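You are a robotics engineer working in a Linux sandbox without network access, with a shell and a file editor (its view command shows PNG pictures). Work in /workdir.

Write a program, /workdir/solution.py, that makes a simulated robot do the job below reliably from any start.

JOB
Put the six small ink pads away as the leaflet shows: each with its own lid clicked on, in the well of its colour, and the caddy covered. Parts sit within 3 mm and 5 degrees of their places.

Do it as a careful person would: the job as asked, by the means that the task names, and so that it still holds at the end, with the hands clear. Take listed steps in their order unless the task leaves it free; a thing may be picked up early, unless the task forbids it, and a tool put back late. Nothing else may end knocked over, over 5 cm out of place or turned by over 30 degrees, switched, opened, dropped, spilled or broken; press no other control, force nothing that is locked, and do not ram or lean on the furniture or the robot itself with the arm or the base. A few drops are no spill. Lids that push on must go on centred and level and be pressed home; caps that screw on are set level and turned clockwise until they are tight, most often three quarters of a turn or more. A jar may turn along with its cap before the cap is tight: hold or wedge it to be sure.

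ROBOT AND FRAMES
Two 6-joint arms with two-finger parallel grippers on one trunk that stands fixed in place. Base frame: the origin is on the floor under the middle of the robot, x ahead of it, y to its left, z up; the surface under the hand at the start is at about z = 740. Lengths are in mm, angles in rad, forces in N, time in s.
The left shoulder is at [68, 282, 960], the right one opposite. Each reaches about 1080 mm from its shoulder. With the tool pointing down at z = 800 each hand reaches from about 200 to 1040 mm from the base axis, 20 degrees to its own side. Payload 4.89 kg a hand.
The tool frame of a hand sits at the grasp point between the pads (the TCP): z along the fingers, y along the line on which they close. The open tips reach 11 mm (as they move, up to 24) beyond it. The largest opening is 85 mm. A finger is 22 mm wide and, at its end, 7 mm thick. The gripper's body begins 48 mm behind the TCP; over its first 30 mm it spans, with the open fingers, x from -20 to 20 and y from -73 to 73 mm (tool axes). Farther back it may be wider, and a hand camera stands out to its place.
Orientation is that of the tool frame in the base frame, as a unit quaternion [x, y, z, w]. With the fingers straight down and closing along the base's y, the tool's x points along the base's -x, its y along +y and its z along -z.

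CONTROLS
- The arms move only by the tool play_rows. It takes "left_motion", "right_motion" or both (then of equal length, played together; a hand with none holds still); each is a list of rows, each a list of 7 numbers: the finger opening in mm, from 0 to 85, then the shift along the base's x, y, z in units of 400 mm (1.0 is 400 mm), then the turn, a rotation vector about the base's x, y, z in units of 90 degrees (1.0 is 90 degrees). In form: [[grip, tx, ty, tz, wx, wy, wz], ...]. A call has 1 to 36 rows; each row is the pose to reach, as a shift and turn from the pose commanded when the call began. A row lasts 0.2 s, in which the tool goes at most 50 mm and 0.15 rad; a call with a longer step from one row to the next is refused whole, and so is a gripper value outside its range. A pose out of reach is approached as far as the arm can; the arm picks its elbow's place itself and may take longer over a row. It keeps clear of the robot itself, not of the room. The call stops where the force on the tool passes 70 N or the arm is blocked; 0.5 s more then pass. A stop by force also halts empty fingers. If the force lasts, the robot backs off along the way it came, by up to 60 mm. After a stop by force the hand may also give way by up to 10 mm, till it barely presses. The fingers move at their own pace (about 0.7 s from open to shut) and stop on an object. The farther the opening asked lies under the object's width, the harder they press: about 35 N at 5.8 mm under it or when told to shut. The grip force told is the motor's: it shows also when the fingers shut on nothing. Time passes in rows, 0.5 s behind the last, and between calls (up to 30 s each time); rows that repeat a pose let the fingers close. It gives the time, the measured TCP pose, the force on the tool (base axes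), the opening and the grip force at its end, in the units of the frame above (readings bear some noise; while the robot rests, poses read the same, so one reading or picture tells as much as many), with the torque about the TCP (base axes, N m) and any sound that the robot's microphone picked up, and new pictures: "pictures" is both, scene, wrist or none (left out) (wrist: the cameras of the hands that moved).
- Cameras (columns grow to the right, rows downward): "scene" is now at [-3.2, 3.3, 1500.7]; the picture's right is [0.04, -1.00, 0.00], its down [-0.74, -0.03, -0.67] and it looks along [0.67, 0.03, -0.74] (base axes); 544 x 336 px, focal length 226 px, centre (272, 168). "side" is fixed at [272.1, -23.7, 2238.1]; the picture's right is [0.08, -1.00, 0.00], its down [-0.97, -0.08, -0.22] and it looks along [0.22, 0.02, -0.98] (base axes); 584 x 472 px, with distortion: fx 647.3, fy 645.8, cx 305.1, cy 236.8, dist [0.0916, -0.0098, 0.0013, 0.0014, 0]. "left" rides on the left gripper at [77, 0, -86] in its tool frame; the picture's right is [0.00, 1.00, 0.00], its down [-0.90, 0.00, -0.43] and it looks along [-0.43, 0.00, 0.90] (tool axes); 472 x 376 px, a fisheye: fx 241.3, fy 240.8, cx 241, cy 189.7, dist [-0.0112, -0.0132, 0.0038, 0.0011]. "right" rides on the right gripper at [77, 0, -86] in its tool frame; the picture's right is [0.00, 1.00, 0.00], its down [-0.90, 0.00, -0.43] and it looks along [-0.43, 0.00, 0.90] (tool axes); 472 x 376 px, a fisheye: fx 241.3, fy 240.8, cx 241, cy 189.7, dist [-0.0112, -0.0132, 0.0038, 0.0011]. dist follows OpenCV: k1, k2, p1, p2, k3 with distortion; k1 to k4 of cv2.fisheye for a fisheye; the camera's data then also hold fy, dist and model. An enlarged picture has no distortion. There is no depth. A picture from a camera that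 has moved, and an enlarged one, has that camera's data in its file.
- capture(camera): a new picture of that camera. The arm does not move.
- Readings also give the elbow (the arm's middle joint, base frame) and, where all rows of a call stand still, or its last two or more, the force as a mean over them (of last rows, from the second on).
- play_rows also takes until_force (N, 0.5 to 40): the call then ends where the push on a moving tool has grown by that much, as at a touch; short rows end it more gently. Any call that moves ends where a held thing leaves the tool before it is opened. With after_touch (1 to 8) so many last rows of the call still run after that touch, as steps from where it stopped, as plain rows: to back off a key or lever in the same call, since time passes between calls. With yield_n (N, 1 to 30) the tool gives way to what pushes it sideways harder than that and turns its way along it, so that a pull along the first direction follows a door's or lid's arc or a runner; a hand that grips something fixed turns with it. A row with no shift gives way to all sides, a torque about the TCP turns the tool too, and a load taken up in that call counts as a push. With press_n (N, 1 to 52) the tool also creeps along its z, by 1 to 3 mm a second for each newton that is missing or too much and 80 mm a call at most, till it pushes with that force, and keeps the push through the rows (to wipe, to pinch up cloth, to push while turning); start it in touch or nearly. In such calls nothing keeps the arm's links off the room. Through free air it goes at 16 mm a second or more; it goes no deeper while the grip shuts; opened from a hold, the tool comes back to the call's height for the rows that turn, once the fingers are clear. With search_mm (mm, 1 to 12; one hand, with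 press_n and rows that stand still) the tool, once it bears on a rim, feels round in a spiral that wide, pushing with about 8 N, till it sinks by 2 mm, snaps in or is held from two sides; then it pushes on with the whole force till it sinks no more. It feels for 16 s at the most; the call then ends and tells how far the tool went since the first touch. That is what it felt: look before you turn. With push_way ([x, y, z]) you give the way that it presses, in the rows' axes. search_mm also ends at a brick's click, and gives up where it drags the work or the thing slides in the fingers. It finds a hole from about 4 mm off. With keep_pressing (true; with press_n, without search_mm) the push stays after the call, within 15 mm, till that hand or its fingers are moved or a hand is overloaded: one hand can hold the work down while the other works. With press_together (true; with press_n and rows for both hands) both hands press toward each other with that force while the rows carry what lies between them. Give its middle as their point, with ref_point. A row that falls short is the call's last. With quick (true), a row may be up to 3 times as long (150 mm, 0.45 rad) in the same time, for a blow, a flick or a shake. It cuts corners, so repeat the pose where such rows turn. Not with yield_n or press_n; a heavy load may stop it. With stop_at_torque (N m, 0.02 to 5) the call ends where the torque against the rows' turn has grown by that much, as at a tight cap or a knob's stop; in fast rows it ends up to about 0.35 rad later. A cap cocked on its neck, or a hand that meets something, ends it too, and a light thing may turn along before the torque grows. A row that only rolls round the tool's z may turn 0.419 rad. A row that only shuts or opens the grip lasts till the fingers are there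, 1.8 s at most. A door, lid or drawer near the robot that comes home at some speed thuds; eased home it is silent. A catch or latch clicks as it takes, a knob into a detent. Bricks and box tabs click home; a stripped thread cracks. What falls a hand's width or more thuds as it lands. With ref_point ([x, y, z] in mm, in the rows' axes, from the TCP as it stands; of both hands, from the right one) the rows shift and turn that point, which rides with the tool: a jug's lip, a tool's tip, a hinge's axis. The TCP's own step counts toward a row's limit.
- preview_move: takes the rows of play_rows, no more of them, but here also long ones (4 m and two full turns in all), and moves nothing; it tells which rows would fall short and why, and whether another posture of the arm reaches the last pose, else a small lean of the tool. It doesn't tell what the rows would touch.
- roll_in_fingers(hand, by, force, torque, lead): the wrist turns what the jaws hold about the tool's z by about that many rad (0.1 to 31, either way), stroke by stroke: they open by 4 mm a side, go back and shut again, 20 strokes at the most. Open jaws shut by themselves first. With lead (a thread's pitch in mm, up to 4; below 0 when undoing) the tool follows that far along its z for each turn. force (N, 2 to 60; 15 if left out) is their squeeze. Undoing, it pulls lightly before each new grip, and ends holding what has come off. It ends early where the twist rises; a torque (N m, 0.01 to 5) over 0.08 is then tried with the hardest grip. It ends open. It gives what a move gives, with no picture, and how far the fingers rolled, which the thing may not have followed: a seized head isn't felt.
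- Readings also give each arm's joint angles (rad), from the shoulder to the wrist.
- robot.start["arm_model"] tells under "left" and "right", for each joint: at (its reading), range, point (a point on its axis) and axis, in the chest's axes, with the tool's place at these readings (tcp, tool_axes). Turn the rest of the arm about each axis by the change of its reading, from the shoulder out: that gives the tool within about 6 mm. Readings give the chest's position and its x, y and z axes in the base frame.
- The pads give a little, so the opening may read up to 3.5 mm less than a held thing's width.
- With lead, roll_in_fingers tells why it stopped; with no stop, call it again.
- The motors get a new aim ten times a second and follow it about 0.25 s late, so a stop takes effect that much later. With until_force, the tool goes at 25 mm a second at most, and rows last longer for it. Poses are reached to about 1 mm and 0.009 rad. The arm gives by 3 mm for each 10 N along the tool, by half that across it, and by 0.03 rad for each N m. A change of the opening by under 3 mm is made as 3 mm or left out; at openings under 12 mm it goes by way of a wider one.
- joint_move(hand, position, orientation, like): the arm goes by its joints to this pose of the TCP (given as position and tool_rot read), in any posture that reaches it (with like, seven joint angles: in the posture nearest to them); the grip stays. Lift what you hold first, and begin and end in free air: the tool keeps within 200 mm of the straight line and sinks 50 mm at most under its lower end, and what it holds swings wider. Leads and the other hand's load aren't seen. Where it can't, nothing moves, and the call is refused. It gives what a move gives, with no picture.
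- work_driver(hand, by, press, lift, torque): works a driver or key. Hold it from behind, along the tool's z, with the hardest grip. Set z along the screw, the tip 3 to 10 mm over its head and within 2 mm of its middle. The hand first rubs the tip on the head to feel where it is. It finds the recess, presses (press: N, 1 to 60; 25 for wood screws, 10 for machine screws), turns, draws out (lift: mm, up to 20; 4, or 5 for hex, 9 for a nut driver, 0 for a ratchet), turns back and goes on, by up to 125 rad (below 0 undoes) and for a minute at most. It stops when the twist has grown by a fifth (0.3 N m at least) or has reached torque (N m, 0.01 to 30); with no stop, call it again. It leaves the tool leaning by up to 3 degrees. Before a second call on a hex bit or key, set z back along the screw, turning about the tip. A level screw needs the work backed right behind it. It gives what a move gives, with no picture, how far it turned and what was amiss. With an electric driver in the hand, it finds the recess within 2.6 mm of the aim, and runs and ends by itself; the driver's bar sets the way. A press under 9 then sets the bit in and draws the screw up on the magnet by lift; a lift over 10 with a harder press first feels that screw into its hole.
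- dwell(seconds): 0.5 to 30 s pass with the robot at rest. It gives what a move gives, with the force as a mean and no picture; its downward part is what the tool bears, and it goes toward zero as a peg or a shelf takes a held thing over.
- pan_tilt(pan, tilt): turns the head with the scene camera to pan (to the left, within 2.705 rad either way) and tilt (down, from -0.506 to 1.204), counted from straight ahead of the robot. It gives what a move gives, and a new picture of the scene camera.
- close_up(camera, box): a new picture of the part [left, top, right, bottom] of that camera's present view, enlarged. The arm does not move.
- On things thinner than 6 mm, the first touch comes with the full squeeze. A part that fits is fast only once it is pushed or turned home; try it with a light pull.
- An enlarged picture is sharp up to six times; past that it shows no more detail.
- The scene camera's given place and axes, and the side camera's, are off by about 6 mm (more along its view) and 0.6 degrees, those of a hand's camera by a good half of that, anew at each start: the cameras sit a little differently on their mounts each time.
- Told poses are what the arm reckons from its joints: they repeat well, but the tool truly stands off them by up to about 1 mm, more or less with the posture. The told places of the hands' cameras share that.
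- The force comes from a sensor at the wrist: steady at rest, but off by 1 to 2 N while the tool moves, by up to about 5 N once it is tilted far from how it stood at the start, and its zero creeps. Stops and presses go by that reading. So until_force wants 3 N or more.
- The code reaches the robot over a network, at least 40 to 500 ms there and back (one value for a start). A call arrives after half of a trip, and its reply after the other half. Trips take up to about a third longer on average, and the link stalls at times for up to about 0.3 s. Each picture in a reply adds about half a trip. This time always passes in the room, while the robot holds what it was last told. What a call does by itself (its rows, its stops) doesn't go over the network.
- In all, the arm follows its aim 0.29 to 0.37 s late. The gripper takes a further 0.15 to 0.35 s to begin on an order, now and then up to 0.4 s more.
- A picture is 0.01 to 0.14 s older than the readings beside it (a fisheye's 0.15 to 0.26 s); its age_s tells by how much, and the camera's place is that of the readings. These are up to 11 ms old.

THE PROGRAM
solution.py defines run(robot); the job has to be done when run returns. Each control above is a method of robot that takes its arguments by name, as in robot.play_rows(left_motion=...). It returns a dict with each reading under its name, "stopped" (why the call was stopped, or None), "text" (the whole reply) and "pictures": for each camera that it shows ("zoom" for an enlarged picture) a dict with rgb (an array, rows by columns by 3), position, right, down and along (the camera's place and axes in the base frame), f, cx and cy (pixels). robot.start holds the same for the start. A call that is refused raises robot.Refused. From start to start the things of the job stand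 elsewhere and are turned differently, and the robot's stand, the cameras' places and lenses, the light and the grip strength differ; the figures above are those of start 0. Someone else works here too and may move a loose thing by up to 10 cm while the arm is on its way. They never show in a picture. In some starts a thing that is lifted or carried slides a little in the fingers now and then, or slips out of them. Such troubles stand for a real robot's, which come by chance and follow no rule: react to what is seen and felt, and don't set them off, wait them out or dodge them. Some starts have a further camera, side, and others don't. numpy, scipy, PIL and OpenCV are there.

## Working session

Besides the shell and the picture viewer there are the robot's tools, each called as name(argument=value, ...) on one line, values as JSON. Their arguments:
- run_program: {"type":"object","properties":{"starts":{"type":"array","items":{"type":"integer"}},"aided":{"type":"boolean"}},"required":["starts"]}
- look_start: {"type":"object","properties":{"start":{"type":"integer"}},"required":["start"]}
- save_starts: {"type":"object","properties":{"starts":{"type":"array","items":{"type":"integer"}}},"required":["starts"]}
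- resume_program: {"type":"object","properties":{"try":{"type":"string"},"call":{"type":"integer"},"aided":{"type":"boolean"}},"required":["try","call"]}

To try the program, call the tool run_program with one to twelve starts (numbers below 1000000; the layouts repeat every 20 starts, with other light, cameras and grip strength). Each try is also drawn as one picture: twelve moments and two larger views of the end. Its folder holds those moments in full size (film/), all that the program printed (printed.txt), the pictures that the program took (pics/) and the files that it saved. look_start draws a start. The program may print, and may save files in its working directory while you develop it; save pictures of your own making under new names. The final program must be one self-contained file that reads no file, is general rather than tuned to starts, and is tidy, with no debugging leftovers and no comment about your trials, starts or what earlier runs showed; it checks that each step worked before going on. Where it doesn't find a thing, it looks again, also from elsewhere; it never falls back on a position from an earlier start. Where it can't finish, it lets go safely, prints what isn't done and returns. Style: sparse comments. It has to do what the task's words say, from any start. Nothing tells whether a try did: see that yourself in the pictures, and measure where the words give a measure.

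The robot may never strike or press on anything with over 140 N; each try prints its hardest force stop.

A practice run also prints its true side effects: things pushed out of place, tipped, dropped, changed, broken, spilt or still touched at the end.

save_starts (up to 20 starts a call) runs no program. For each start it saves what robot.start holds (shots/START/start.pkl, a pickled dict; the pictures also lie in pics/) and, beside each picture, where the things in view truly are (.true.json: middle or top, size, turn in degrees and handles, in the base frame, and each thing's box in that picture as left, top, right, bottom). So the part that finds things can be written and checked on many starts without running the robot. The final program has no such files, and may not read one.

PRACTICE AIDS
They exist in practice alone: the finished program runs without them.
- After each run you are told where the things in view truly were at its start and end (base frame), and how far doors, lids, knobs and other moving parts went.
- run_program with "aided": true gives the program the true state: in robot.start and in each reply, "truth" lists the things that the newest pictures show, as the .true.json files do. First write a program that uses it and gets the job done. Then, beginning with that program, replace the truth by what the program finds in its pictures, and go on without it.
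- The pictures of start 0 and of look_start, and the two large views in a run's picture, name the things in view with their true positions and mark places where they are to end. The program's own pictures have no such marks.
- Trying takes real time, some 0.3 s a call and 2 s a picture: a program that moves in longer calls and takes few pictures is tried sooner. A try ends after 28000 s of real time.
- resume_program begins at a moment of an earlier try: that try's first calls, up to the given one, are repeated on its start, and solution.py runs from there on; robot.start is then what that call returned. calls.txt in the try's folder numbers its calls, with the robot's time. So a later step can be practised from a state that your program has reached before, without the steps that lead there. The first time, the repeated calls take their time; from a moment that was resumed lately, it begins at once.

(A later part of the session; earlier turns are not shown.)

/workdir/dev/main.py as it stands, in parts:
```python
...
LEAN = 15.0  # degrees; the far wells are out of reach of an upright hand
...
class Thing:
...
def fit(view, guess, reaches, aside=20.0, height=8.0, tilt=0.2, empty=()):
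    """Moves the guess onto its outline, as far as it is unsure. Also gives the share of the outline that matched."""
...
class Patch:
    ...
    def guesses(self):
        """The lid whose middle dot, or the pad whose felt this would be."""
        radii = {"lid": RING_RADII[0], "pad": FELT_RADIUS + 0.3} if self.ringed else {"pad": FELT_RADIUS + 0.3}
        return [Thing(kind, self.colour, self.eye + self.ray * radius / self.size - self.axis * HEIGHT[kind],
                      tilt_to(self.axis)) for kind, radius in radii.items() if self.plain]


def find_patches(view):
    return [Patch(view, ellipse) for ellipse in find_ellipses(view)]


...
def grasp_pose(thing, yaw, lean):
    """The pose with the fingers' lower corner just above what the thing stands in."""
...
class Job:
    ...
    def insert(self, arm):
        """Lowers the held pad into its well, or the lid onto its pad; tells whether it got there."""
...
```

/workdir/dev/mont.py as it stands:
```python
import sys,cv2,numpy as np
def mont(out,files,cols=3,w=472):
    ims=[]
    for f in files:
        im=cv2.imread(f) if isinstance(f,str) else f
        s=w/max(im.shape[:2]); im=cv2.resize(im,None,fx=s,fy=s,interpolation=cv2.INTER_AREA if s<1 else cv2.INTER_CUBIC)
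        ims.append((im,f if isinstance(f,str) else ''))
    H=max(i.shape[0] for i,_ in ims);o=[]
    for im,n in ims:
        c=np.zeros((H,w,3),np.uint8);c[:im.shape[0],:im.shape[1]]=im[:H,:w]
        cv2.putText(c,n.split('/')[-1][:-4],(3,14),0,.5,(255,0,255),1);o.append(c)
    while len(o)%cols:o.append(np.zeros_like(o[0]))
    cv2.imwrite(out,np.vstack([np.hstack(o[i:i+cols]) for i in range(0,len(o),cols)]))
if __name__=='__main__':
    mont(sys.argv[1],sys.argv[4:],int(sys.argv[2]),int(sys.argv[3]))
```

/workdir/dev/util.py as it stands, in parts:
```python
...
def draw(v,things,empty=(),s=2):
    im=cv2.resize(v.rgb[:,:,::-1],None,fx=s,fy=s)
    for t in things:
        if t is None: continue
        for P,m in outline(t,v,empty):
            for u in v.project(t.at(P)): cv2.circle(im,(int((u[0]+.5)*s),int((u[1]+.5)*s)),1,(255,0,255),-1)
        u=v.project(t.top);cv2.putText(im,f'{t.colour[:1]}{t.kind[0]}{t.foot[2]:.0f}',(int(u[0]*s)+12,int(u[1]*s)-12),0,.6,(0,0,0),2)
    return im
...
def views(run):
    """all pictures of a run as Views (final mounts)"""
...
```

```bash
cd /workdir && sed -n 1000,1500p dev/main.py
```

```text
        if thing.waist[2] < TABLE or any(np.linalg.norm(other.waist - thing.waist) < 9 for other in known):
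            return None, 0.0
        return thing, match / (0.47 if self.in_caddy(thing.waist) else 0.62)

    def forget(self, key):
        if key in self.things:
            self.last_seen[key] = self.things.pop(key).foot

    def search(self, key):
        """Looks for a thing round its last known place, in the caddy, and then all over the table."""
        self.forget(key)
        looks, ruled_out = self.looks_at(self.last_seen[key]) if key in self.last_seen else [], []
        looks += self.looks_at(self.caddy.foot)
        looks += [(arm, pose) for turned in (False, True) for arm in self.arms for pose in self.stops(arm, turned)]
        fallen, sureness = None, 0.0
        for arm, pose in looks:
            self.go_look(arm, *pose)
            view = arm.look()
            self.inspect(arm, view)
            if key in self.things:
                return
            if key != COVER:
                fallen, sureness = max((fallen, sureness), self.find_fallen(view, key, ruled_out), key=lambda found: found[1])
            if sureness > 1:
                break
        if sureness < 0.85:
            raise Trouble("it isn't to be seen")
        self.things[key] = fallen

    # ------------------------------------------------------------ taking

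    def covering_yaw(self, cover, yaw):
        """The hand's yaw that lines the cover up with the caddy, if it is taken at this yaw."""
        return wrap(yaw + self.caddy.yaw - cover.yaw, 180)

    def reaches_seat(self, arm, thing, yaw):
        standing = replace(thing, foot=self.seat(*thing.key), rot=LEVEL)
        yaws = [self.covering_yaw(thing, yaw)] if thing.kind == "cover" else (0, -20 * arm.side)
        poses = [grasp_pose(standing, y, LEAN) for y in yaws]
        return max(arm.spare_reach(pos + HOVER * UP, rot) for pos, rot in poses)

    def plan_grasp(self, thing):
        """The grasp with room for the fingers that, if it can be, also serves for putting the thing in."""
        others, body = self.others(thing), thing.outwardly()
        ground = body.foot[2] - RADIUS * np.sin(np.radians(body.tilt))
        best, choice = -np.inf, None
        for yaw, (lean, shift, width, handicap) in product(range(-110, 111, 10), grasp_styles(thing)):
            pos, rot = grasp_pose(thing, yaw, lean)
            pos = pos + rot.apply(shift)
            hover = pos + HOVER * (rot.apply(-UP) if width == RIM_WIDTH else body.axis if body.tilt < 25 else UP)
            if rot.apply(UP)[2] > -0.7:
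                continue
            handicap += abs(yaw) / 15 + 2 * body.tilt * abs(rot.apply([0, 1, 0])[2]) * (width != RIM_WIDTH)
            handicap += 60 * sum(np.exp(-(degrees_between(rot, snagged) / 25) ** 2) for snagged in self.snagged)
            if thing.kind == "cover":
                handicap += abs(self.covering_yaw(thing, yaw)) / 15 + abs(wrap(yaw - thing.yaw, 180)) / 15
            for play in (10,) if width == RIM_WIDTH else (16, 8):
                points = pos + rot.apply(hand_points(width + play))
                room = min([other.gap(points) for other in others] + [8])
                squeeze = min(room - 1, 0) + min(points[:, 2].min() - ground - 1.5, 0)
                for arm in self.arms:
                    spare = min(arm.spare_reach(pos, rot), arm.spare_reach(hover, rot))
                    if spare < 6:
                        continue
                    score = 4 * room + 20 * squeeze + play / 2 + min(spare, 30) / 3 - handicap
                    if lean == LEAN and body is thing:
                        to_seat = self.reaches_seat(arm, thing, yaw)
                        score += 20 + (20 + min(to_seat, 30) / 3 if to_seat > 10 else 0)
                    if arm is self.active:
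                        score += 2 + 2 * (abs(yaw - arm.yaw) < 5)
                    if score > best:
                        best, choice = score, Grasp(arm, pos, rot, width, width + play, hover)
        if choice is None:
            raise Trouble("it lies out of reach")
        return choice

    def measure(self, arm, thing):
        """A close look at a loose thing; None if it isn't there."""
        if thing.kind == "cover":
            view = arm.look()
            seen, share = fit(view, thing, (10, 5, 2, 1))
            dbg(f"   saw cover at {seen.foot.round(1)} tilt {seen.tilt:.1f} yaw {seen.yaw:.2f} share {share:.2f} likeness {cover_likeness(view, seen):.2f}")
            if min(share, cover_likeness(view, seen)) < 0.5:
                return None
        else:
            view = arm.look(thing.bounds(10))
            seen = spot(view, thing, 25)
            if seen is None or seen.key != thing.key or self.is_well(seen):
                dbg(f"   no {thing}")
                return None
            dbg(f"   saw {seen} at {seen.foot.round(1)} tilt {seen.tilt:.1f} hue {hue_of(view, seen):.0f}")
        seen = settle(view, seen, UP, 2.5 if seen.is_round else 1.2)
        ground = min(self.floor - np.array([14, BOTTOM, 0]), key=lambda z: abs(z - seen.foot[2]))
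        return at_height(view, seen, ground) if seen.tilt < 1 and abs(ground - seen.foot[2]) < 2.5 else seen

    def approach(self, key):
        """Brings a hand over the thing and returns its grasp, planned from a fresh look."""
        before = None
        if key not in self.things:
            self.search(key)
        grasp = self.plan_grasp(self.things[key])
        for _ in range(10):
            arm = self.use(grasp.arm)
            arm.travel(grasp.hover, grasp.rot, self.safe, grip=grasp.opening)
            if self.things[key].tilt > 45:
                return grasp
            seen = self.measure(arm, self.things[key])
            if seen:
                self.things[key] = seen
            else:
                self.search(key)
            grasp = self.plan_grasp(self.things[key])
            if seen and grasp.arm is arm:
                if np.linalg.norm(grasp.hover - arm.aim) < 15 and degrees_between(grasp.rot, arm.aim_rot) < 12:
                    return grasp
                if before and apart(before.foot, seen.foot) < 3:
                    arm.travel(grasp.hover, grasp.rot, self.safe, grip=grasp.opening)
                    return grasp
            before = seen
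        raise Trouble("it can't be measured")

    def pick(self, thing, grasp):
        """Takes the thing and lifts it; tells whether it is in the fingers."""
        arm = grasp.arm
        arm.move((grasp.pos + 35 * unit(grasp.hover - grasp.pos), grasp.rot), grip=grasp.opening)
        arm.feel_to(grasp.pos)
        dbg(f"   snag at {(arm.pos - grasp.pos).round(1)}\n" * bool(np.linalg.norm(arm.pos - grasp.pos) > 3), end="")
        if np.linalg.norm(arm.pos - grasp.pos) < 5.5:
            arm.shut_on(thing, grasp.width)
        arm.move((grasp.hover, grasp.rot), step=20.0)
        if not arm.held:
            self.snagged.append(grasp.rot)
            self.forget(thing.key)
        return arm.held is not None

    # ------------------------------------------------------------ putting

    def plan_release(self, arm, foot):
        """The hand's yaw with most room and reach for standing the held pad or lid at foot; None if there is none."""
        others = self.others(replace(arm.held, foot=foot))
        best, choice = -np.inf, None
        for yaw in range(-60, 61, 5):
            pos, rot = arm.pose_for(foot, yaw)
            points = pos + rot.apply(hand_points(2 * RADIUS + 7))
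            room = min([other.gap(points) for other in others] + [3])
            spare = min(arm.spare_reach(pos, rot), arm.spare_reach(pos + HOVER * UP, rot))
            score = 4 * room + min(spare, 30) / 5 - abs(yaw) / 20
            if spare > 6 and score > best:
                best, choice = score, yaw
        return choice

    def free_spot(self, arm):
        """A clear place on the board and the hand's yaw there; for a pad or lid one that both hands reach."""
        load = arm.load()
        if load.kind == "cover":
            return self.caddy.foot + [0, 275 * arm.side, -BOTTOM], self.covering_yaw(load, arm.yaw)
        others = [thing for key, thing in self.things.items() if key != load.key] + [self.caddy]
        wanted = np.array([*self.front, self.floor - BOTTOM])
        leans = FULL_LEANS if arm.quarters else [arm.lean]

        def cost(choice):
            place, yaw = choice
            standing = load.laid(place, 0, 0)
            poses = [grasp_pose(standing, yaw, lean) for lean in leans]
            points = np.vstack([pos + rot.apply(hand_points(2 * RADIUS + 7)) for pos, rot in poses])
            room = min(min(thing.gap(place[None]) - RADIUS - 25, thing.gap(points)) for thing in others)
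            spare = min(arm.spare_reach(pos + HOVER * UP, rot) for pos, rot in poses)
            shared = min(other.spare_reach(place + 80 * UP, hand_rot(0, LEAN)) for other in self.arms)
            failures = sum(abs(place[0] - spot[0]) < 20 and yaw == spot_yaw for spot, spot_yaw in self.bad_spots)
            return (20 * max(10 - min(room, spare), 0) + 5 * max(20 - shared, 0) + abs(yaw) / 2 + 100 * failures
                    + apart(place, wanted) + 2 * abs(place[0] - wanted[0]))

        places = [wanted + [dx, dy, 0] for dx in (-180, -150, -30, -15, 0, 20) for dy in range(-300, 301, 20)]
        return min(product(places, (0, 35 * arm.side, 70 * arm.side)), key=cost)

    def set_down(self, arm):
        """Stands the held thing upright on a free place; if it is too far round, by quarter turns with a new grasp each."""
        place, yaw = self.free_spot(self.use(arm))
        arm.travel(place + 80 * UP, hand_rot(yaw, LEAN) if arm.held.is_round else arm.pose_for(place, yaw)[1], self.safe)
        while arm.held:
            by_rim = arm.width == RIM_WIDTH
            quarters = 2 if by_rim else arm.quarters
            goal = arm.held.laid(place, yaw, quarters)
            pos, rot = arm.pose_for(goal.foot, yaw, goal.axis)
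            arm.move((pos + 25 * UP, rot), (pos + 10 * UP, rot), step=15.0)
            if arm.feel_to(pos - 12 * UP) and arm.pos[2] > pos[2] + 4:
                dbg(f"   early touch {(arm.pos - pos)[2]:.1f} {arm.force}")
                arm.feel_to(pos - 12 * UP)
            self.things[goal.key] = thing = arm.load()
            dbg(f"   set down {thing} at {thing.foot.round(1)} quarters {quarters} yaw {yaw} touch {(arm.pos - pos)[2]:.1f}")
            arm.let_go(rise=2)
            if quarters and not by_rim:
                pos, rot = grasp_pose(thing, yaw, FULL_LEANS[quarters == 1])
                if arm.move(((arm.aim + pos) / 2 + 10 * UP, hand_rot(yaw, np.mean(FULL_LEANS))), (pos + 4 * UP, rot), rest=2):
                    arm.feel_to(pos)
                    arm.shut_on(thing, arm.width)
                if not arm.held:
                    self.forget(thing.key)
                    self.bad_spots.append((place, yaw))
            arm.shift((25 if arm.held else HOVER) * UP, step=20.0)

    def sight_seat(self, arm):
        """One look at the held pad or lid and at what it goes into, so that the camera's errors cancel."""
        load = arm.load()
        into_well = load.kind == "pad" or load.colour in self.clicked
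        target = Thing("well" if into_well else "pad", load.colour, self.seat("pad", load.colour))
        view = arm.look(np.vstack([load.bounds(3), target.bounds(5)]))
        seen = spot(view, load, 20)
        if seen is not None:
            dbg(f"   in hand {(seen.foot - load.foot).round(2)} tilt {seen.tilt:.1f}", end="")
            seen = settle(view, seen, load.axis, 2.5 if load.kind == "pad" else 1.5)
            dbg(f" -> {(seen.foot - load.foot).round(2)}")
            arm.take(seen)
            if seen.key != load.key:
                del self.things[load.key]
                raise Trouble("it has another colour")
        found = spot(view, target, 25, tilt=1e-4)
        if found is None or found.key != target.key or abs(found.foot[2] - self.floor) > 5:
            dbg("   no target")
            return None
        dbg(f"   target off {(found.foot - target.foot).round(2)}")
        self.set_caddy(replace(self.caddy, foot=self.caddy.foot + found.foot - target.foot))
        return found.foot + (SHOULDER if load.kind == "lid" else 0) * UP

    def insert(self, arm):
        """Lowers the held pad into its well, or the lid onto its pad; tells whether it got there."""
        (kind, colour), missed, unseen = arm.held.key, [], 0
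        for _ in range(6):
            yaw = self.plan_release(arm, self.seat(kind, colour))
            if yaw is None:
                return False
            pos, rot = arm.pose_for(self.seat(kind, colour), yaw)
            arm.travel(pos + HOVER * UP, rot, self.safe)
            foot = self.sight_seat(arm)
            if foot is None:
                if (unseen := unseen + 1) > 2:
                    self.done.discard(("pad", colour))
                    return False
                self.find_caddy(arm)
                continue
            pos, rot = arm.pose_for(foot, yaw)
            if degrees_between(rot, arm.aim_rot) > 3:
                continue
            arm.move((pos + 30 * UP, rot), (pos + 14 * UP, rot), step=15.0)
            for _ in range(3):
                goal = pos + about_z(yaw).apply([*likeliest_offset(arm.bias[kind], missed), 0])
                arm.move((goal + 11 * UP, rot))
                touched = arm.feel_to(goal - 5 * UP)
                off = about_z(-yaw).apply(arm.load().foot - foot)
                dbg(f"   touch {off.round(2)} for {about_z(-yaw).apply(goal - pos)[:2].round(2)} yaw {yaw} {arm.name} {touched}")
                if off[2] < -3.5:
                    break
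                if off[2] < 3.3:
                    arm.bias[kind] = (arm.bias[kind] + off[:2]) / 2 if missed else arm.bias[kind]
                    return True
                missed.append(off[:2])
            arm.shift(HOVER * UP)
        return False

    def press(self, arm, lid, limit):
        """Pushes down in small steps until the lid clicks, the force is reached or the hand sinks."""
        start = arm.aim
        for _ in range(12):
            if arm.snapped or arm.force[2] > limit or arm.pos[2] < start[2] - 4:
                break
            arm.shift(-3 * UP)
        dbg(f"   pressed {arm.force} sank {arm.pos[2] - start[2]:.1f} snapped {arm.snapped}")
        arm.move((np.array([*start[:2], arm.pos[2]]), arm.aim_rot))
        if arm.snapped:
            self.clicked.add(lid.colour)

    def press_from_above(self, arm, lid):
        rot = hand_rot(arm.yaw, LEAN)
        pos = lid.top - rot.apply(SHUT_TIP)
        arm.move((pos + 30 * UP, rot), grip=0)
        arm.move(rest=4)
        arm.feel_to(pos - 4 * UP)
        self.press(arm, lid, 46)
        arm.shift(HOVER * UP, rest=2)

    def put_part(self, key):
        """Puts a pad or lid in; tells whether it is seen in its place, and a lid was heard to click."""
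        grasp = self.approach(key)
        arm, thing = grasp.arm, self.things[key]
        needs_click = thing.kind == "lid" and thing.colour not in self.clicked
        arm.snapped = False
        if needs_click or not self.is_seated(thing):
            if not self.pick(thing, grasp):
                return False
            if abs(arm.lean - LEAN) > 5 or not self.insert(arm):
                self.set_down(arm)
                return False
            if needs_click:
                self.press(arm, thing, 24)
            self.things[key] = Thing(*key, self.seat(*key))
            arm.let_go()
            thing = self.measure(arm, self.things[key])
        if thing and needs_click and thing.colour not in self.clicked and self.is_seated(thing):
            self.press_from_above(arm, thing)
            thing = self.measure(arm, thing)
        if thing is None:
            return False
        self.things[key] = thing
        return self.is_seated(thing) and (thing.kind == "pad" or thing.colour in self.clicked)

    def check_lids(self, arm):
        """Tells whether all lids are seen in their places."""
        self.find_caddy(arm)
        view = arm.look(self.caddy.bounds(0))
        for colour in HUES:
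            lid, share = fit(view, self.things["lid", colour], (2.0, 1.0, 0.5), height=1, tilt=0.02)
            dbg(f"   check {colour} {(lid.foot - self.seat(*lid.key)).round(1)} {share:.2f}")
            if share < 0.5 or not self.is_seated(lid):
                self.done.discard(lid.key)
        return self.done.issuperset(STEPS[:-1])

    def put_cover(self):
        """Puts the cover on; tells whether it is seen in its place."""
        if COVER not in self.things:
            self.search(COVER)
        in_the_way = apart(self.things[COVER].foot, self.caddy.foot) < 180
        if not in_the_way and not self.check_lids(self.plan_grasp(self.things[COVER]).arm):
            return False
        grasp = self.approach(COVER)
        arm = grasp.arm
        if not self.pick(self.things[COVER], grasp):
            return False
        if in_the_way or not self.close_caddy(arm):
            self.set_down(arm)
            return False
        self.things[COVER] = arm.load()
        arm.let_go()
        self.go_look(arm, self.caddy.foot + [-35, 0, 150], hand_rot(0, 5))
        cover = self.measure(arm, self.things[COVER])
        if cover is None:
            return False
        dbg(f"   cover off {(cover.foot - self.seat(*COVER)).round(1)} tilt {cover.tilt:.1f}")
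        self.things[COVER] = cover
        return self.is_seated(cover)

    def sight_cover(self, arm):
        """Notes how the cover has turned in the fingers, and where it has slid to along them, if that is clear."""
        view, load, across = arm.look(), arm.load(), arm.rot.apply([0, 1, 0])
        seen, share = fit(view, load, (12, 6, 3, 1.5, 1), height=2, tilt=0.05)
        dbg(f"   in hand {(seen.foot - load.foot).round(2)} rot {(seen.rot * load.rot.inv()).as_rotvec(degrees=True).round(1)} share {share:.2f}")
        centred = replace(seen, foot=seen.foot - across * ((seen.foot - load.foot) @ across))
        seen, share = fit(view, centred, (3, 1.5, 1), aside=0.1, height=0.1, tilt=0.05)
        dbg(f"   fixed {(seen.foot - load.foot).round(2)} rot {(seen.rot * load.rot.inv()).as_rotvec(degrees=True).round(1)} share {share:.2f}")
        if share > 0.5:
            arm.take(seen if np.linalg.norm(seen.foot - load.foot) > 2.5 else replace(seen, foot=load.foot))

    def close_caddy(self, arm):
        """Dips a corner of the held cover's lip in, then an end, squares the caddy up with that and lays the cover flat."""
        foot = self.seat(*COVER)
        pos, rot = self.use(arm).pose_for(foot, self.covering_yaw(arm.load(), arm.yaw))
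        arm.travel(pos + rot.apply([25, 0, 0]) + 40 * UP, rot, self.safe + 10)
        self.sight_cover(arm)
        pos, rot = arm.pose_for(foot, self.covering_yaw(arm.load(), arm.yaw))
        self.side = -self.side  # or the caddy would creep away
        signs = np.array([-1 if abs(self.caddy.yaw) < 90 else 1, self.side])

        def outward(xy):
            return self.caddy.rot.apply([*(signs * xy), 0])

        def pose(shift, slope, height=1.2):
            corner, tilt = foot + outward(HALF_BOX - WALL), tilt_to(unit(UP + outward(slope)))
            return corner + tilt.apply(pos - corner) + outward(shift) + height * UP, tilt * rot

        cornerwise, endwise, flat = (0.045, 0.07), (0, 0.07), (0, 0)
        arm.move(pose((-5, -5), cornerwise, 30), pose((-5, -5), cornerwise, 12), step=15.0)
        dipped = not arm.feel_to(pose((-5, -5), cornerwise)[0])
        dbg(f"   dipped {dipped} {arm.pos[2] - pose((-5, -5), cornerwise)[0][2]:.1f} force {arm.force}")
        if dipped:
            arm.move(pose((2.5, -4), cornerwise), pose((2.5, -4), endwise), step=1.5)
            dbg(f"   drawn force {arm.force}")
            arm.move(pose((0, -2), endwise), pose((0, 6), endwise), step=1.5)
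            dbg(f"   drawn force {arm.force}")
            arm.move(pose((0, 5.6), flat), step=1.0)
            dbg(f"   flat force {arm.force}")
            touched = arm.feel_to(pose((0, 5.6), flat, -5)[0])
            dbg(f"   touch {(arm.load().foot - foot).round(2)} {touched} force {arm.force}")
            if touched and abs(arm.load().foot[2] - foot[2]) < 2.5:
                self.set_caddy(replace(self.caddy, foot=arm.load().foot))
                return True
        arm.shift(HOVER * UP)
        return False

    def attempt(self, key):
        dbg(f"{key[1]} {key[0]}")
        try:
            return self.put_cover() if key == COVER else self.put_part(key)
        except Dropped:
            print(f"{name(key)}: slipped out of the fingers")
            arm = self.active
            dbg(f"   dropped near {arm.pos.round()} opening {arm.opening}")
            self.forget(key)
            self.last_seen[key] = arm.pos
            arm.shift(max(self.safe - arm.aim[2], 0) * UP)
            return False

    def next_step(self, tries):
        for key in STEPS:
            needs = STEPS[:-1] if key == COVER else [("pad", key[1])] if key[0] == "lid" else []
            if key not in self.done and tries[key] < 12 and self.done.issuperset(needs):
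                return key
        return None

    def work(self):
        self.get_ready()
        for key, thing in sorted(self.things.items()):
            dbg("map", thing, thing.foot.round(), round(thing.tilt))
        self.put_all()

    def put_all(self):
        tries = Counter()
        while key := self.next_step(tries):
            tries[key] += 1
            try:
                if self.attempt(key):
                    self.done.add(key)
                    self.snagged = []
            except Trouble as trouble:
                print(f"{name(key)}: {trouble}")
                tries[key] += 5
                self.free_hands()

    def free_hands(self):
        for arm in self.arms:
            if arm.held:
                with suppress(Dropped):
                    self.set_down(arm)

    def withdraw(self):
        self.free_hands()
        for arm in self.arms:
            self.park(arm)


LOG = []


def dbg(*a, **k):
    with open("debug.txt", "a") as f:
        print(*a, **k, file=f)


def run(robot):
    np.set_printoptions(suppress=True)
    try:
        run_(robot)
    finally:
        import pickle
        pickle.dump(LOG, open("log.pkl", "wb"))


def run_(robot):
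    job = Job(robot)
    try:
        job.work()
    except (Trouble, robot.Refused) as trouble:
        print("Stopped:", trouble)
    job.withdraw()
    left = [name(key) for key in STEPS if key not in job.done]
    print("Not done: " + ", ".join(left) if left else "All pads are put away and the caddy is covered.")
```

```bash
cd /workdir && cat dev/util.py dev/ed.py dev/b2.sh dev/exp_drop.py && ls runs/025_start52 && grep -n "yellow pad" -A 30 runs/025_start52/debug.txt | head -120
```

```text
import sys,json,glob,pickle,re,os
sys.path.insert(0,'/workdir/dev')
from main import *
from mont import mont
np.set_printoptions(precision=2,suppress=True,linewidth=200)
def loadpic(f):
    f=f.replace('.png','');d=json.load(open(f+'.json'))
    d={k:(np.array(v) if isinstance(v,list) else v) for k,v in d.items()}
    d['rgb']=cv2.imread(f+'.png')[:,:,::-1].copy();return d
def dbgfile(run): return run+'/debug.txt' if os.path.exists(run+'/debug.txt') else run+'/printed.txt'
def mounts(run):
    m={}
    for l in open(dbgfile(run)):
        r=re.search(r'(left|right) mount (\[.*?\])',l)
        if r:m[r[1]]=np.array(eval(r[2]))/[1,1,1,1e3,1e3,1e3]
    return m
def draw(v,things,empty=(),s=2):
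    im=cv2.resize(v.rgb[:,:,::-1],None,fx=s,fy=s)
    for t in things:
        if t is None: continue
        for P,m in outline(t,v,empty):
            for u in v.project(t.at(P)): cv2.circle(im,(int((u[0]+.5)*s),int((u[1]+.5)*s)),1,(255,0,255),-1)
        u=v.project(t.top);cv2.putText(im,f'{t.colour[:1]}{t.kind[0]}{t.foot[2]:.0f}',(int(u[0]*s)+12,int(u[1]*s)-12),0,.6,(0,0,0),2)
    return im
def pics(run): return [f for f in sorted(glob.glob(run+'/pics/*.png'),key=lambda f:int(f.split('/')[-1].split('_')[0])) if not f.split('/')[-1].startswith('000_')]
class Mock:
    def __init__(s,n): s.start=pickle.load(open(f'/workdir/shots/{n}/start.pkl','rb'))

def views(run):
    """all pictures of a run as Views (final mounts)"""
    L=pickle.load(open(run+'/log.pkl','rb'));m=mounts(run);fs=pics(run)
    class V:
        log=L;files=fs
        def pic(s,n): return {**loadpic(fs[n]),'hand':(L[n]['pos'],Rotation.from_quat(L[n]['quat']),L[n]['opening'])}
        def __getitem__(s,n): return View(s.pic(n),m.get(L[n]['arm'],np.zeros(6)))
        def __len__(s): return len(L)
    return V()
class Ed:
    def __init__(s,f='/workdir/dev/main.py'): s.f=f;s.s=open(f).read()
    def swap(s,a,b,new):
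        assert s.s.count(a)==1,(a,s.s.count(a));i=s.s.index(a);j=s.s.index(b,i+1);s.s=s.s[:i]+new+s.s[j:]
    def rep(s,a,b,n=1):
        assert s.s.count(a)==n,(a,s.s.count(a));s.s=s.s.replace(a,b)
    def save(s): compile(s.s,s.f,'exec');open(s.f,'w').write(s.s)
#!/bin/bash
for R in "$@"; do bash dev/brief.sh $R | sed -E 's/ n\.[0-9]+\.*//g; s/\[dropped near [^]]*\] opening [0-9.]+\]//g; s/ ?\[final[^]]*\]\]//g; s/ axis / /g; s/ match / /g; s/fallen [a-z]+ [a-z]+ //g; s/\[snag at \[[^]]* (-?[0-9.]+) *\]\]/X\1/g; s/ \| [a-z][PL]: s[0-9]* T-?[0-9.]+[lr]-?[0-9]*( P[0-9]+[TF]( s P[0-9]+T)?)? s( \||$)/ ok\3/g; s/\.\.+/./g; s/mmm+//' | cut -c1-2600; done
_insert = Job.insert
_rng = np.random.default_rng()
_dropped = set()
def insert(self, arm):
    key = arm.held.key
    if key not in _dropped and _rng.random() < (0.25 if key[0] == "pad" else 0.45):
        _dropped.add(key)
        for _ in range(100):
            place = self.caddy.foot + [_rng.uniform(-85, 55), _rng.uniform(-115, 115), 0]
            place[2] = self.safe
            rot = hand_rot(_rng.uniform(-20, 20), _rng.uniform(5, 25))
            if arm.spare_reach(place, rot) > 15: break
        arm.travel(place, rot, self.safe)
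        arm.held = None
        dbg(f"   DROP at {(place - self.caddy.foot).round()[:2]}")
        arm.move(grip=60)
        raise Dropped
    return _insert(self, arm)
Job.insert = insert
_attempt = Job.attempt
_count = Counter()
def attempt(self, key):
    _count[key] += 1
    if _count[key] > 8 or _count["trouble"]: raise SystemExit_
    try: return _attempt(self, key)
    except Trouble:
        _count["trouble"] += 1
        raise
class SystemExit_(Exception): pass
Job.attempt = attempt
_put_all = Job.put_all
def put_all(self):
    with suppress(SystemExit_): _put_all(self)
Job.put_all = put_all
calls.txt
debug.txt
film
film.png
log.pkl
pics
printed.txt
solution.py
18:   [26]   [27]   [28]   sighted yellow pad [764.5 315.7 744.4] tilt 1 from 387
19-   [29]   cover likeness 1.00
20-   [30]   [31]   sighted purple pad [586.  334.2 737.7] tilt 0 from 399
21-   [32]   [33]   [34]   [35]   [36]   sighted blue pad [937.9 390.4 746.6] tilt 1 from 387
22-map cover [ 881. -227.  748.] 0
23-map blue lid [ 631. -205.  745.] 16
24-map green lid [748.  -9. 746.] 0
25-map orange lid [679. 105. 742.] 1
26-map purple lid [637. 190. 740.] 20
27-map red lid [ 751. -127.  746.] 0
28-map yellow lid [649. -85. 746.] 1
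29-map blue pad [938. 390. 747.] 1
30-map orange pad [802. 233. 745.] 1
31-map purple pad [586. 334. 738.] 0
32-map red pad [859. 365. 743.] 0
33:map yellow pad [765. 316. 744.] 1
34-purple pad
35-   [37]   saw purple pad at [586.6 334.  739.2] tilt 0.1 hue 275
36-   shut 40.0
37-   [38]   in hand [0.72 0.39 0.13] tilt 0.6 -> [0.06 0.53 0.48]
38-   target off [-0.22  0.24  0.35]
39-   touch [-0.01 -0.19  4.43] for [0. 0.] yaw -5 left True
40-   touch [ 0.69 -0.23  5.53] for [0.75 0.25] yaw -5 left True
41-   touch [-0.54  0.12  1.13] for [-0.75  0.25] yaw -5 left True
42-   [39]   saw purple pad at [837.  -14.5 753.5] tilt 0.1 hue 275
43-blue pad
44-   [40]   saw blue pad at [937.1 390.5 747.5] tilt 0.6 hue 221
45-   shut 40.0
46-   [41]   in hand [ 0.3   0.81 -0.48] tilt 0.7 -> [-0.8   0.9   0.17]
47-   target off [-0.29  0.25  0.23]
48-   touch [-0.03 -0.39  1.23] for [-0.27  0.06] yaw 0 left True
49-   [42]   saw blue pad at [837.3  49.2 753.5] tilt 0.2 hue 222
50-green pad
51-   [43]   [44]   sighted red pad [898.9 111.5 738.3] tilt 4 from 236
52-   [45]   sighted orange pad [898.6  49.9 738.9] tilt 4 from 232
53-   [46]   sighted green pad [834.6 110.5 739.4] tilt 4 from 218
54-   [47]   sighted green pad [910.6 203.8 747.7] tilt 1 from 278
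55:   [48]   sighted yellow pad [899.3 -11.9 738.4] tilt 4 from 244
56-   [49]   saw green pad at [911.9 204.3 747.5] tilt 0.7 hue 119
57-   shut 39.7
58-   DROP at [ -8. 114.]
59-   dropped near [862. 164. 840.] opening 60.5
60-green pad
61-   [50]   [51]   sighted red pad [899.7 115.2 738.8] tilt 4 from 228
62-   [52]   sighted orange pad [900.8  52.8 737.9] tilt 4 from 250
63-   [53]   sighted green pad [836.2 115.9 740.1] tilt 3 from 215
64-   [54]   scan 0.88
65-   [55]   [56]   [57]   fallen green pad [842.5 221.5 763.1] axis [ 0.    0.01 -1.  ] match 0.81
66-   shut 39.7
67-   set down green pad at [678.   29.8 770.7] quarters 2 yaw 35 touch 0.6
68-   shut 39.7
69-   early touch 4.7 [-0.7 -0.2 -1.5]
70-   set down green pad at [686.9  36.1 771.6] quarters 1 yaw 35 touch 3.9
71-   shut 39.7
72-   set down green pad at [677.7  30.  750.1] quarters 0 yaw 35 touch 2.4
73-green pad
74-   [58]   saw green pad at [674.1  27.9 747.4] tilt 0.8 hue 118
75-   shut 39.7
76-   [59]   in hand [ 0.49 -0.38 -4.34] tilt 0.8 -> [-0.14 -0.36 -4.04]
77-   target off [ 1.25 -0.26  0.3 ]
78-   dropped near [837. 114. 804.] opening 29.6
79-green pad
80-   [60]   [61]   sighted red pad [899.7 113.4 738.7] tilt 4 from 233
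81-   [62]   sighted green pad [821.2 112.3 761.7] tilt 2 from 211
82-   [63]   sighted orange pad [900.   51.5 738.2] tilt 4 from 241
83:   [64]   sighted yellow pad [901.  -11.4 737.3] tilt 4 from 266
84-   [65]   [66]   saw green pad at [822.6 112.  760.4] tilt 0.7 hue 117
85-   shut 39.7
86-   [67]   in hand [-0.02 -0.08 -0.21] tilt 0.4 -> [-0.08  0.06 -0.22]
87-   target off [0.05 0.28 0.08]
88-   touch [-0.38  0.14  0.57] for [-0.27  0.06] yaw 35 left True
89-   [68]   saw green pad at [837.5 113.3 753.5] tilt 0.2 hue 120
90:yellow pad
91:   [69]   saw yellow pad at [763.6 314.6 747.8] tilt 0.4 hue 46
92-   shut 39.7
93-   [70]   target off [-0.34 -0.4   0.15]
94-   touch [ 0.1  -0.2   4.56] for [-0.27  0.06] yaw -5 left True
95-   touch [-1.09 -0.31  4.66] for [-0.77  0.06] yaw -5 left True
96-   touch [-0.75  0.32  4.56] for [-0.52  0.56] yaw -5 left True
97-   [71]   target off [ 0.03 -0.08 -0.13]
98-   touch [ 0.48 -0.29  4.73] for [0.48 0.31] yaw -5 left True
99-   touch [0.   0.72 4.82] for [0.23 0.81] yaw -5 left True
100-   touch [ 0.82  0.59 10.02] for [1.23 0.31] yaw -5 left True
101-   [72]   target off [0.24 0.39 0.13]
102-   touch [-0.62  0.33  4.57] for [-1.77  0.31] yaw -5 left True
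103-   touch [-1.8   0.02  4.57] for [-1.77  0.31] yaw -5 left True
104-   touch [ 0.84 -0.25 10.27] for [ 1.48 -0.19] yaw -5 left True
105-   [73]   target off [-0.08  0.24  0.07]
106-   touch [-0.75 -0.73  4.53] for [-0.52 -0.94] yaw -5 left True
107-   touch [-0.89  0.64  4.73] for [-1.52  1.06] yaw -5 left True
108-   touch [ 1.07  0.38 10.43] for [1.73 0.06] yaw -5 left True
109-   [74]   target off [0.21 0.15 0.04]
110-   touch [ 1.09 -0.01 10.76] for [ 1.98 -0.19] yaw -5 left True
111-   touch [-1.65  0.35  9.06] for [-2.02  0.81] yaw -5 left True
112-   touch [ 0.39 -1.18 10.36] for [ 0.23 -1.19] yaw -5 left True
113-   dropped near [903. -14. 850.] opening 30.1
114:yellow pad
115:   [75]   [76]   sighted yellow pad [909.7 -17.  758.7] tilt 16 from 248
116-   [77]   sighted orange pad [900.8  46.8 737.9] tilt 5 from 256
117:   [78]   [79]   [80]   saw yellow pad at [909.2 -17.1 759.6] tilt 16.6 hue 44
118-   shut 40.0
119-   [81]   in hand [ 0.06  0.3  -0.8 ] tilt 0.8 -> [-0.12 -0.04 -0.58]
120-   target off [ 0.    0.71 -0.07]
121-   touch [0.17 0.39 0.19] for [0. 0.] yaw 50 right True
122:   [82]   saw yellow pad at [903.5 -13.1 753.7] tilt 0.4 hue 45
123-orange pad
124-   [83]   saw orange pad at [800.6 232.5 747.7] tilt 0.7 hue 21
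125-   shut 40.0
126-   [84]   in hand [ 0.59 -0.06 -0.3 ] tilt 0.2 -> [ 0.22  0.1  -0.03]
127-   target off [-0.22 -0.5   0.23]
128-   touch [ 0.16 -0.1   0.64] for [-0.27  0.06] yaw 0 left True
129-   [85]   saw orange pad at [903.9  49.6 753.9] tilt 0.2 hue 22
130-red pad
131-   [86]   saw red pad at [857.2 363.  747.5] tilt 0.1 hue 360
132-   shut 39.7
133-   DROP at [27. 83.]
134-   dropped near [898. 133. 841.] opening 60.5
135-red pad
136-   [87]   [88]   sighted red pad [920.1 124.2 761. ] tilt 1 from 232
137-   [89]   [90]   [91]   saw red pad at [920.6 124.1 760.4] tilt 0.5 hue 358
```

```bash
cd /workdir && cat dev/mont.py && cat > /tmp/v1.py <<'E'
import sys; sys.path.insert(0,'/workdir/dev')
from util import *
V=views('runs/025_start52')
ims=[V[n].rgb[:,:,::-1] for n in (69,70,71,72,73,74)]
print([i.shape for i in ims])
ims=[cv2.resize(i,(int(i.shape[1]*480/i.shape[0]),480)) for i in ims]
w=max(i.shape[1] for i in ims)
ims=[np.pad(i,((0,0),(0,w-i.shape[1]),(0,0))) for i in ims]
cv2.imwrite('/tmp/a.png',np.vstack([np.hstack(ims[:3]),np.hstack(ims[3:])]))
E
python3 /tmp/v1.py
```

```text
import sys,cv2,numpy as np
def mont(out,files,cols=3,w=472):
    ims=[]
    for f in files:
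        im=cv2.imread(f) if isinstance(f,str) else f
        s=w/max(im.shape[:2]); im=cv2.resize(im,None,fx=s,fy=s,interpolation=cv2.INTER_AREA if s<1 else cv2.INTER_CUBIC)
        ims.append((im,f if isinstance(f,str) else ''))
    H=max(i.shape[0] for i,_ in ims);o=[]
    for im,n in ims:
        c=np.zeros((H,w,3),np.uint8);c[:im.shape[0],:im.shape[1]]=im[:H,:w]
        cv2.putText(c,n.split('/')[-1][:-4],(3,14),0,.5,(255,0,255),1);o.append(c)
    while len(o)%cols:o.append(np.zeros_like(o[0]))
    cv2.imwrite(out,np.vstack([np.hstack(o[i:i+cols]) for i in range(0,len(o),cols)]))
if __name__=='__main__':
    mont(sys.argv[1],sys.argv[4:],int(sys.argv[2]),int(sys.argv[3]))
[(472, 472, 3), (472, 472, 3), (472, 472, 3), (472, 472, 3), (472, 472, 3), (472, 472, 3)]
```

View /tmp/a.png

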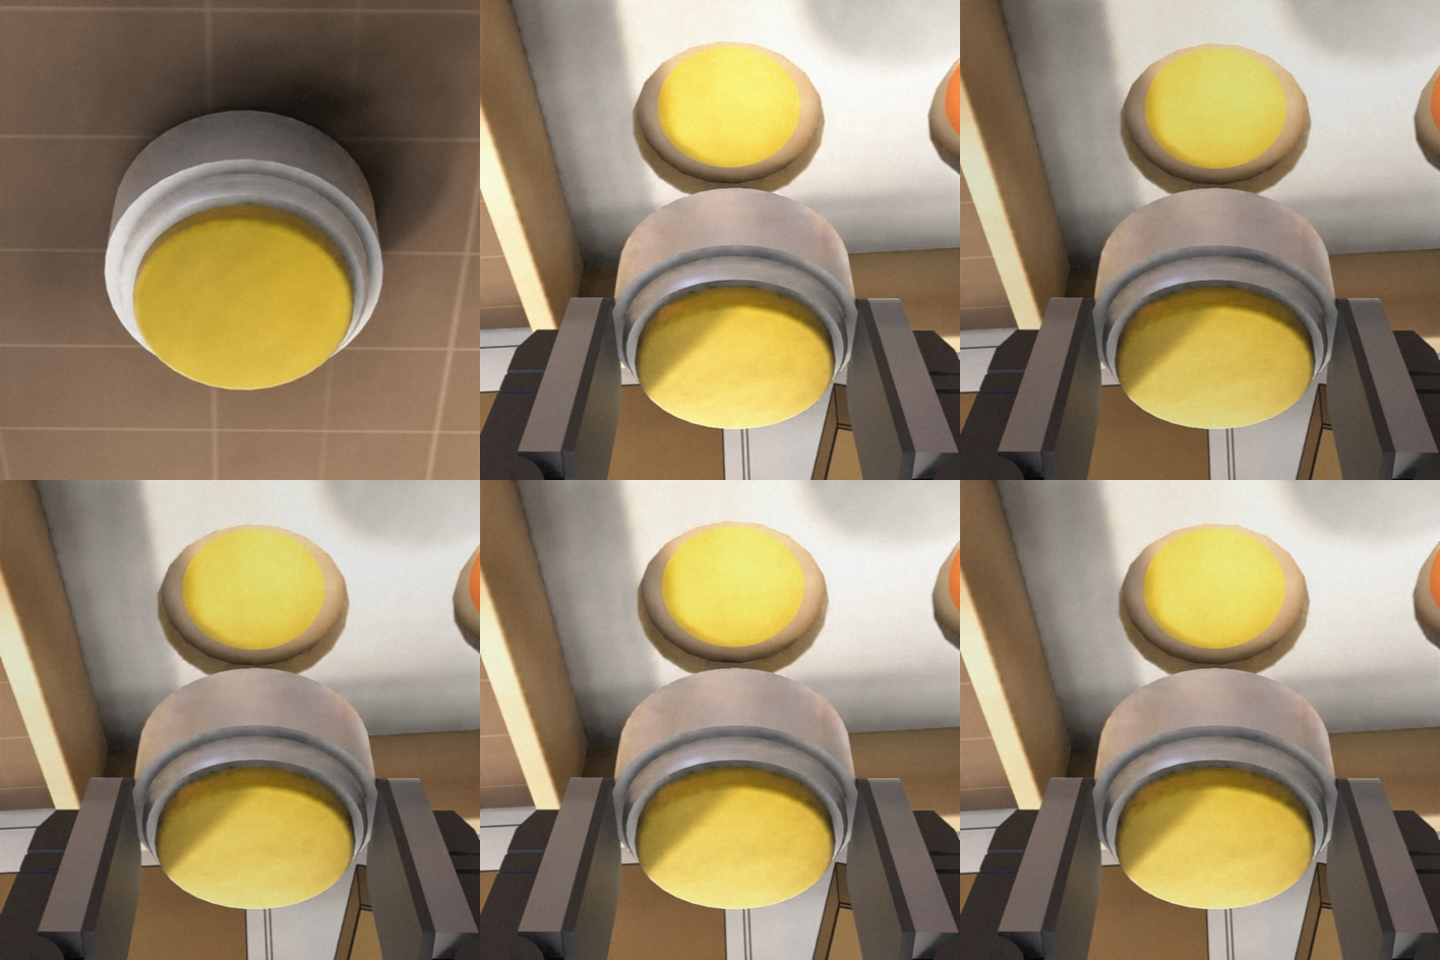

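```bash
cd /workdir && cat > /tmp/v2.py <<'E'
import sys; sys.path.insert(0,'/workdir/dev')
from util import *
V=views('runs/025_start52')
ims=[]
for n in (70,71,74,81,84,38):
    v=V[n]; pos,rot,op=v.hand
    # nominal load
    t=Thing('pad','yellow' if n in (70,71,74,81) else 'orange' if n==84 else 'purple',np.zeros(3))
    gp,gr=grasp_pose(t,0,LEAN)
    held=replace(t,foot=gr.inv().apply(t.foot-gp),rot=gr.inv())
    load=replace(held,foot=pos+rot.apply(held.foot),rot=rot*held.rot)
    print(n,load.foot)
    P=find_patches(v)
    for p in P:
        print('  patch',p.colour,p.plain,p.ringed,[ (g.kind,(g.foot-load.foot).round(1),round(g.tilt)) for g in p.guesses()])
    out=[]
    for dz in (0,-4):
        f,s=fit(v,replace(load,foot=load.foot+[0,0,dz]),(3.0,1.5,0.8,0.5))
        print('  fit',dz,(f.foot-load.foot).round(2),round(f.tilt,1),round(s,2))
        out.append(f)
    ims.append(draw(v,out[:1],s=1))
    ims.append(draw(v,out[1:],s=1))
mont('/tmp/a.png',ims[:8],4,400)
E
python3 /tmp/v2.py
```

```text
70 [904.49 -13.25 808.31]
  patch yellow True False [('pad', array([ -5.5,  -0.4, -70.8]), 1)]
  fit 0 [-0.07  0.02 -4.64] 0.6 0.98
  fit -4 [-0.02  0.01 -4.67] 0.6 0.98
71 [903.69 -14.65 808.91]
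  patch yellow True False [('pad', array([ -3.5,   0.7, -73.5]), 1)]
  fit 0 [-0.63 -3.98 -1.59] 11.7 0.45
  fit -4 [-0.04 -0.05 -4.99] 0.5 1.0
74 [903.89 -13.39 809.02]
  patch yellow True False [('pad', array([ -4.5,   0.5, -71.6]), 1)]
  patch orange True False [('pad', array([ 1128.5,  -293.7, -2012.8]), 42)]
  fit 0 [-5.93  4.11  4.21] 9.6 0.31
  fit -4 [ 0.18 -0.24 -4.98] 0.5 0.98
81 [903.93 -13.2  809.22]
  patch yellow True False [('pad', array([ 0.5,  1.5, -3.6]), 5)]
  patch yellow True False [('pad', array([ -5.6,  -6.9, -66.2]), 3)]
  patch orange True False [('pad', array([ 523.8,  383.4, -557.7]), 65)]
  fit 0 [-0.06  0.45 -1.11] 0.8 0.97
  fit -4 [ 0.02  0.5  -1.17] 0.9 0.98
84 [903.46  51.03 808.72]
  patch orange True False [('pad', array([ 2.1, -0.4, -2.2]), 5)]
  patch orange True False [('pad', array([ -3.2,  -0.5, -72.6]), 1)]
  fit 0 [ 0.82 -0.07 -0.24] 0.3 0.92
  fit -4 [ 0.8  -0.09 -0.22] 0.3 0.92
38 [837.16 -14.35 808.82]
  patch purple True False [('pad', array([ -0.5,   0.1, -78.4]), 0)]
  patch purple True False [('pad', array([ 2.1, -0.1, -2.2]), 6)]
  fit 0 [0.62 0.04 0.14] 0.6 0.97
  fit -4 [0.59 0.08 0.17] 0.6 0.98
```

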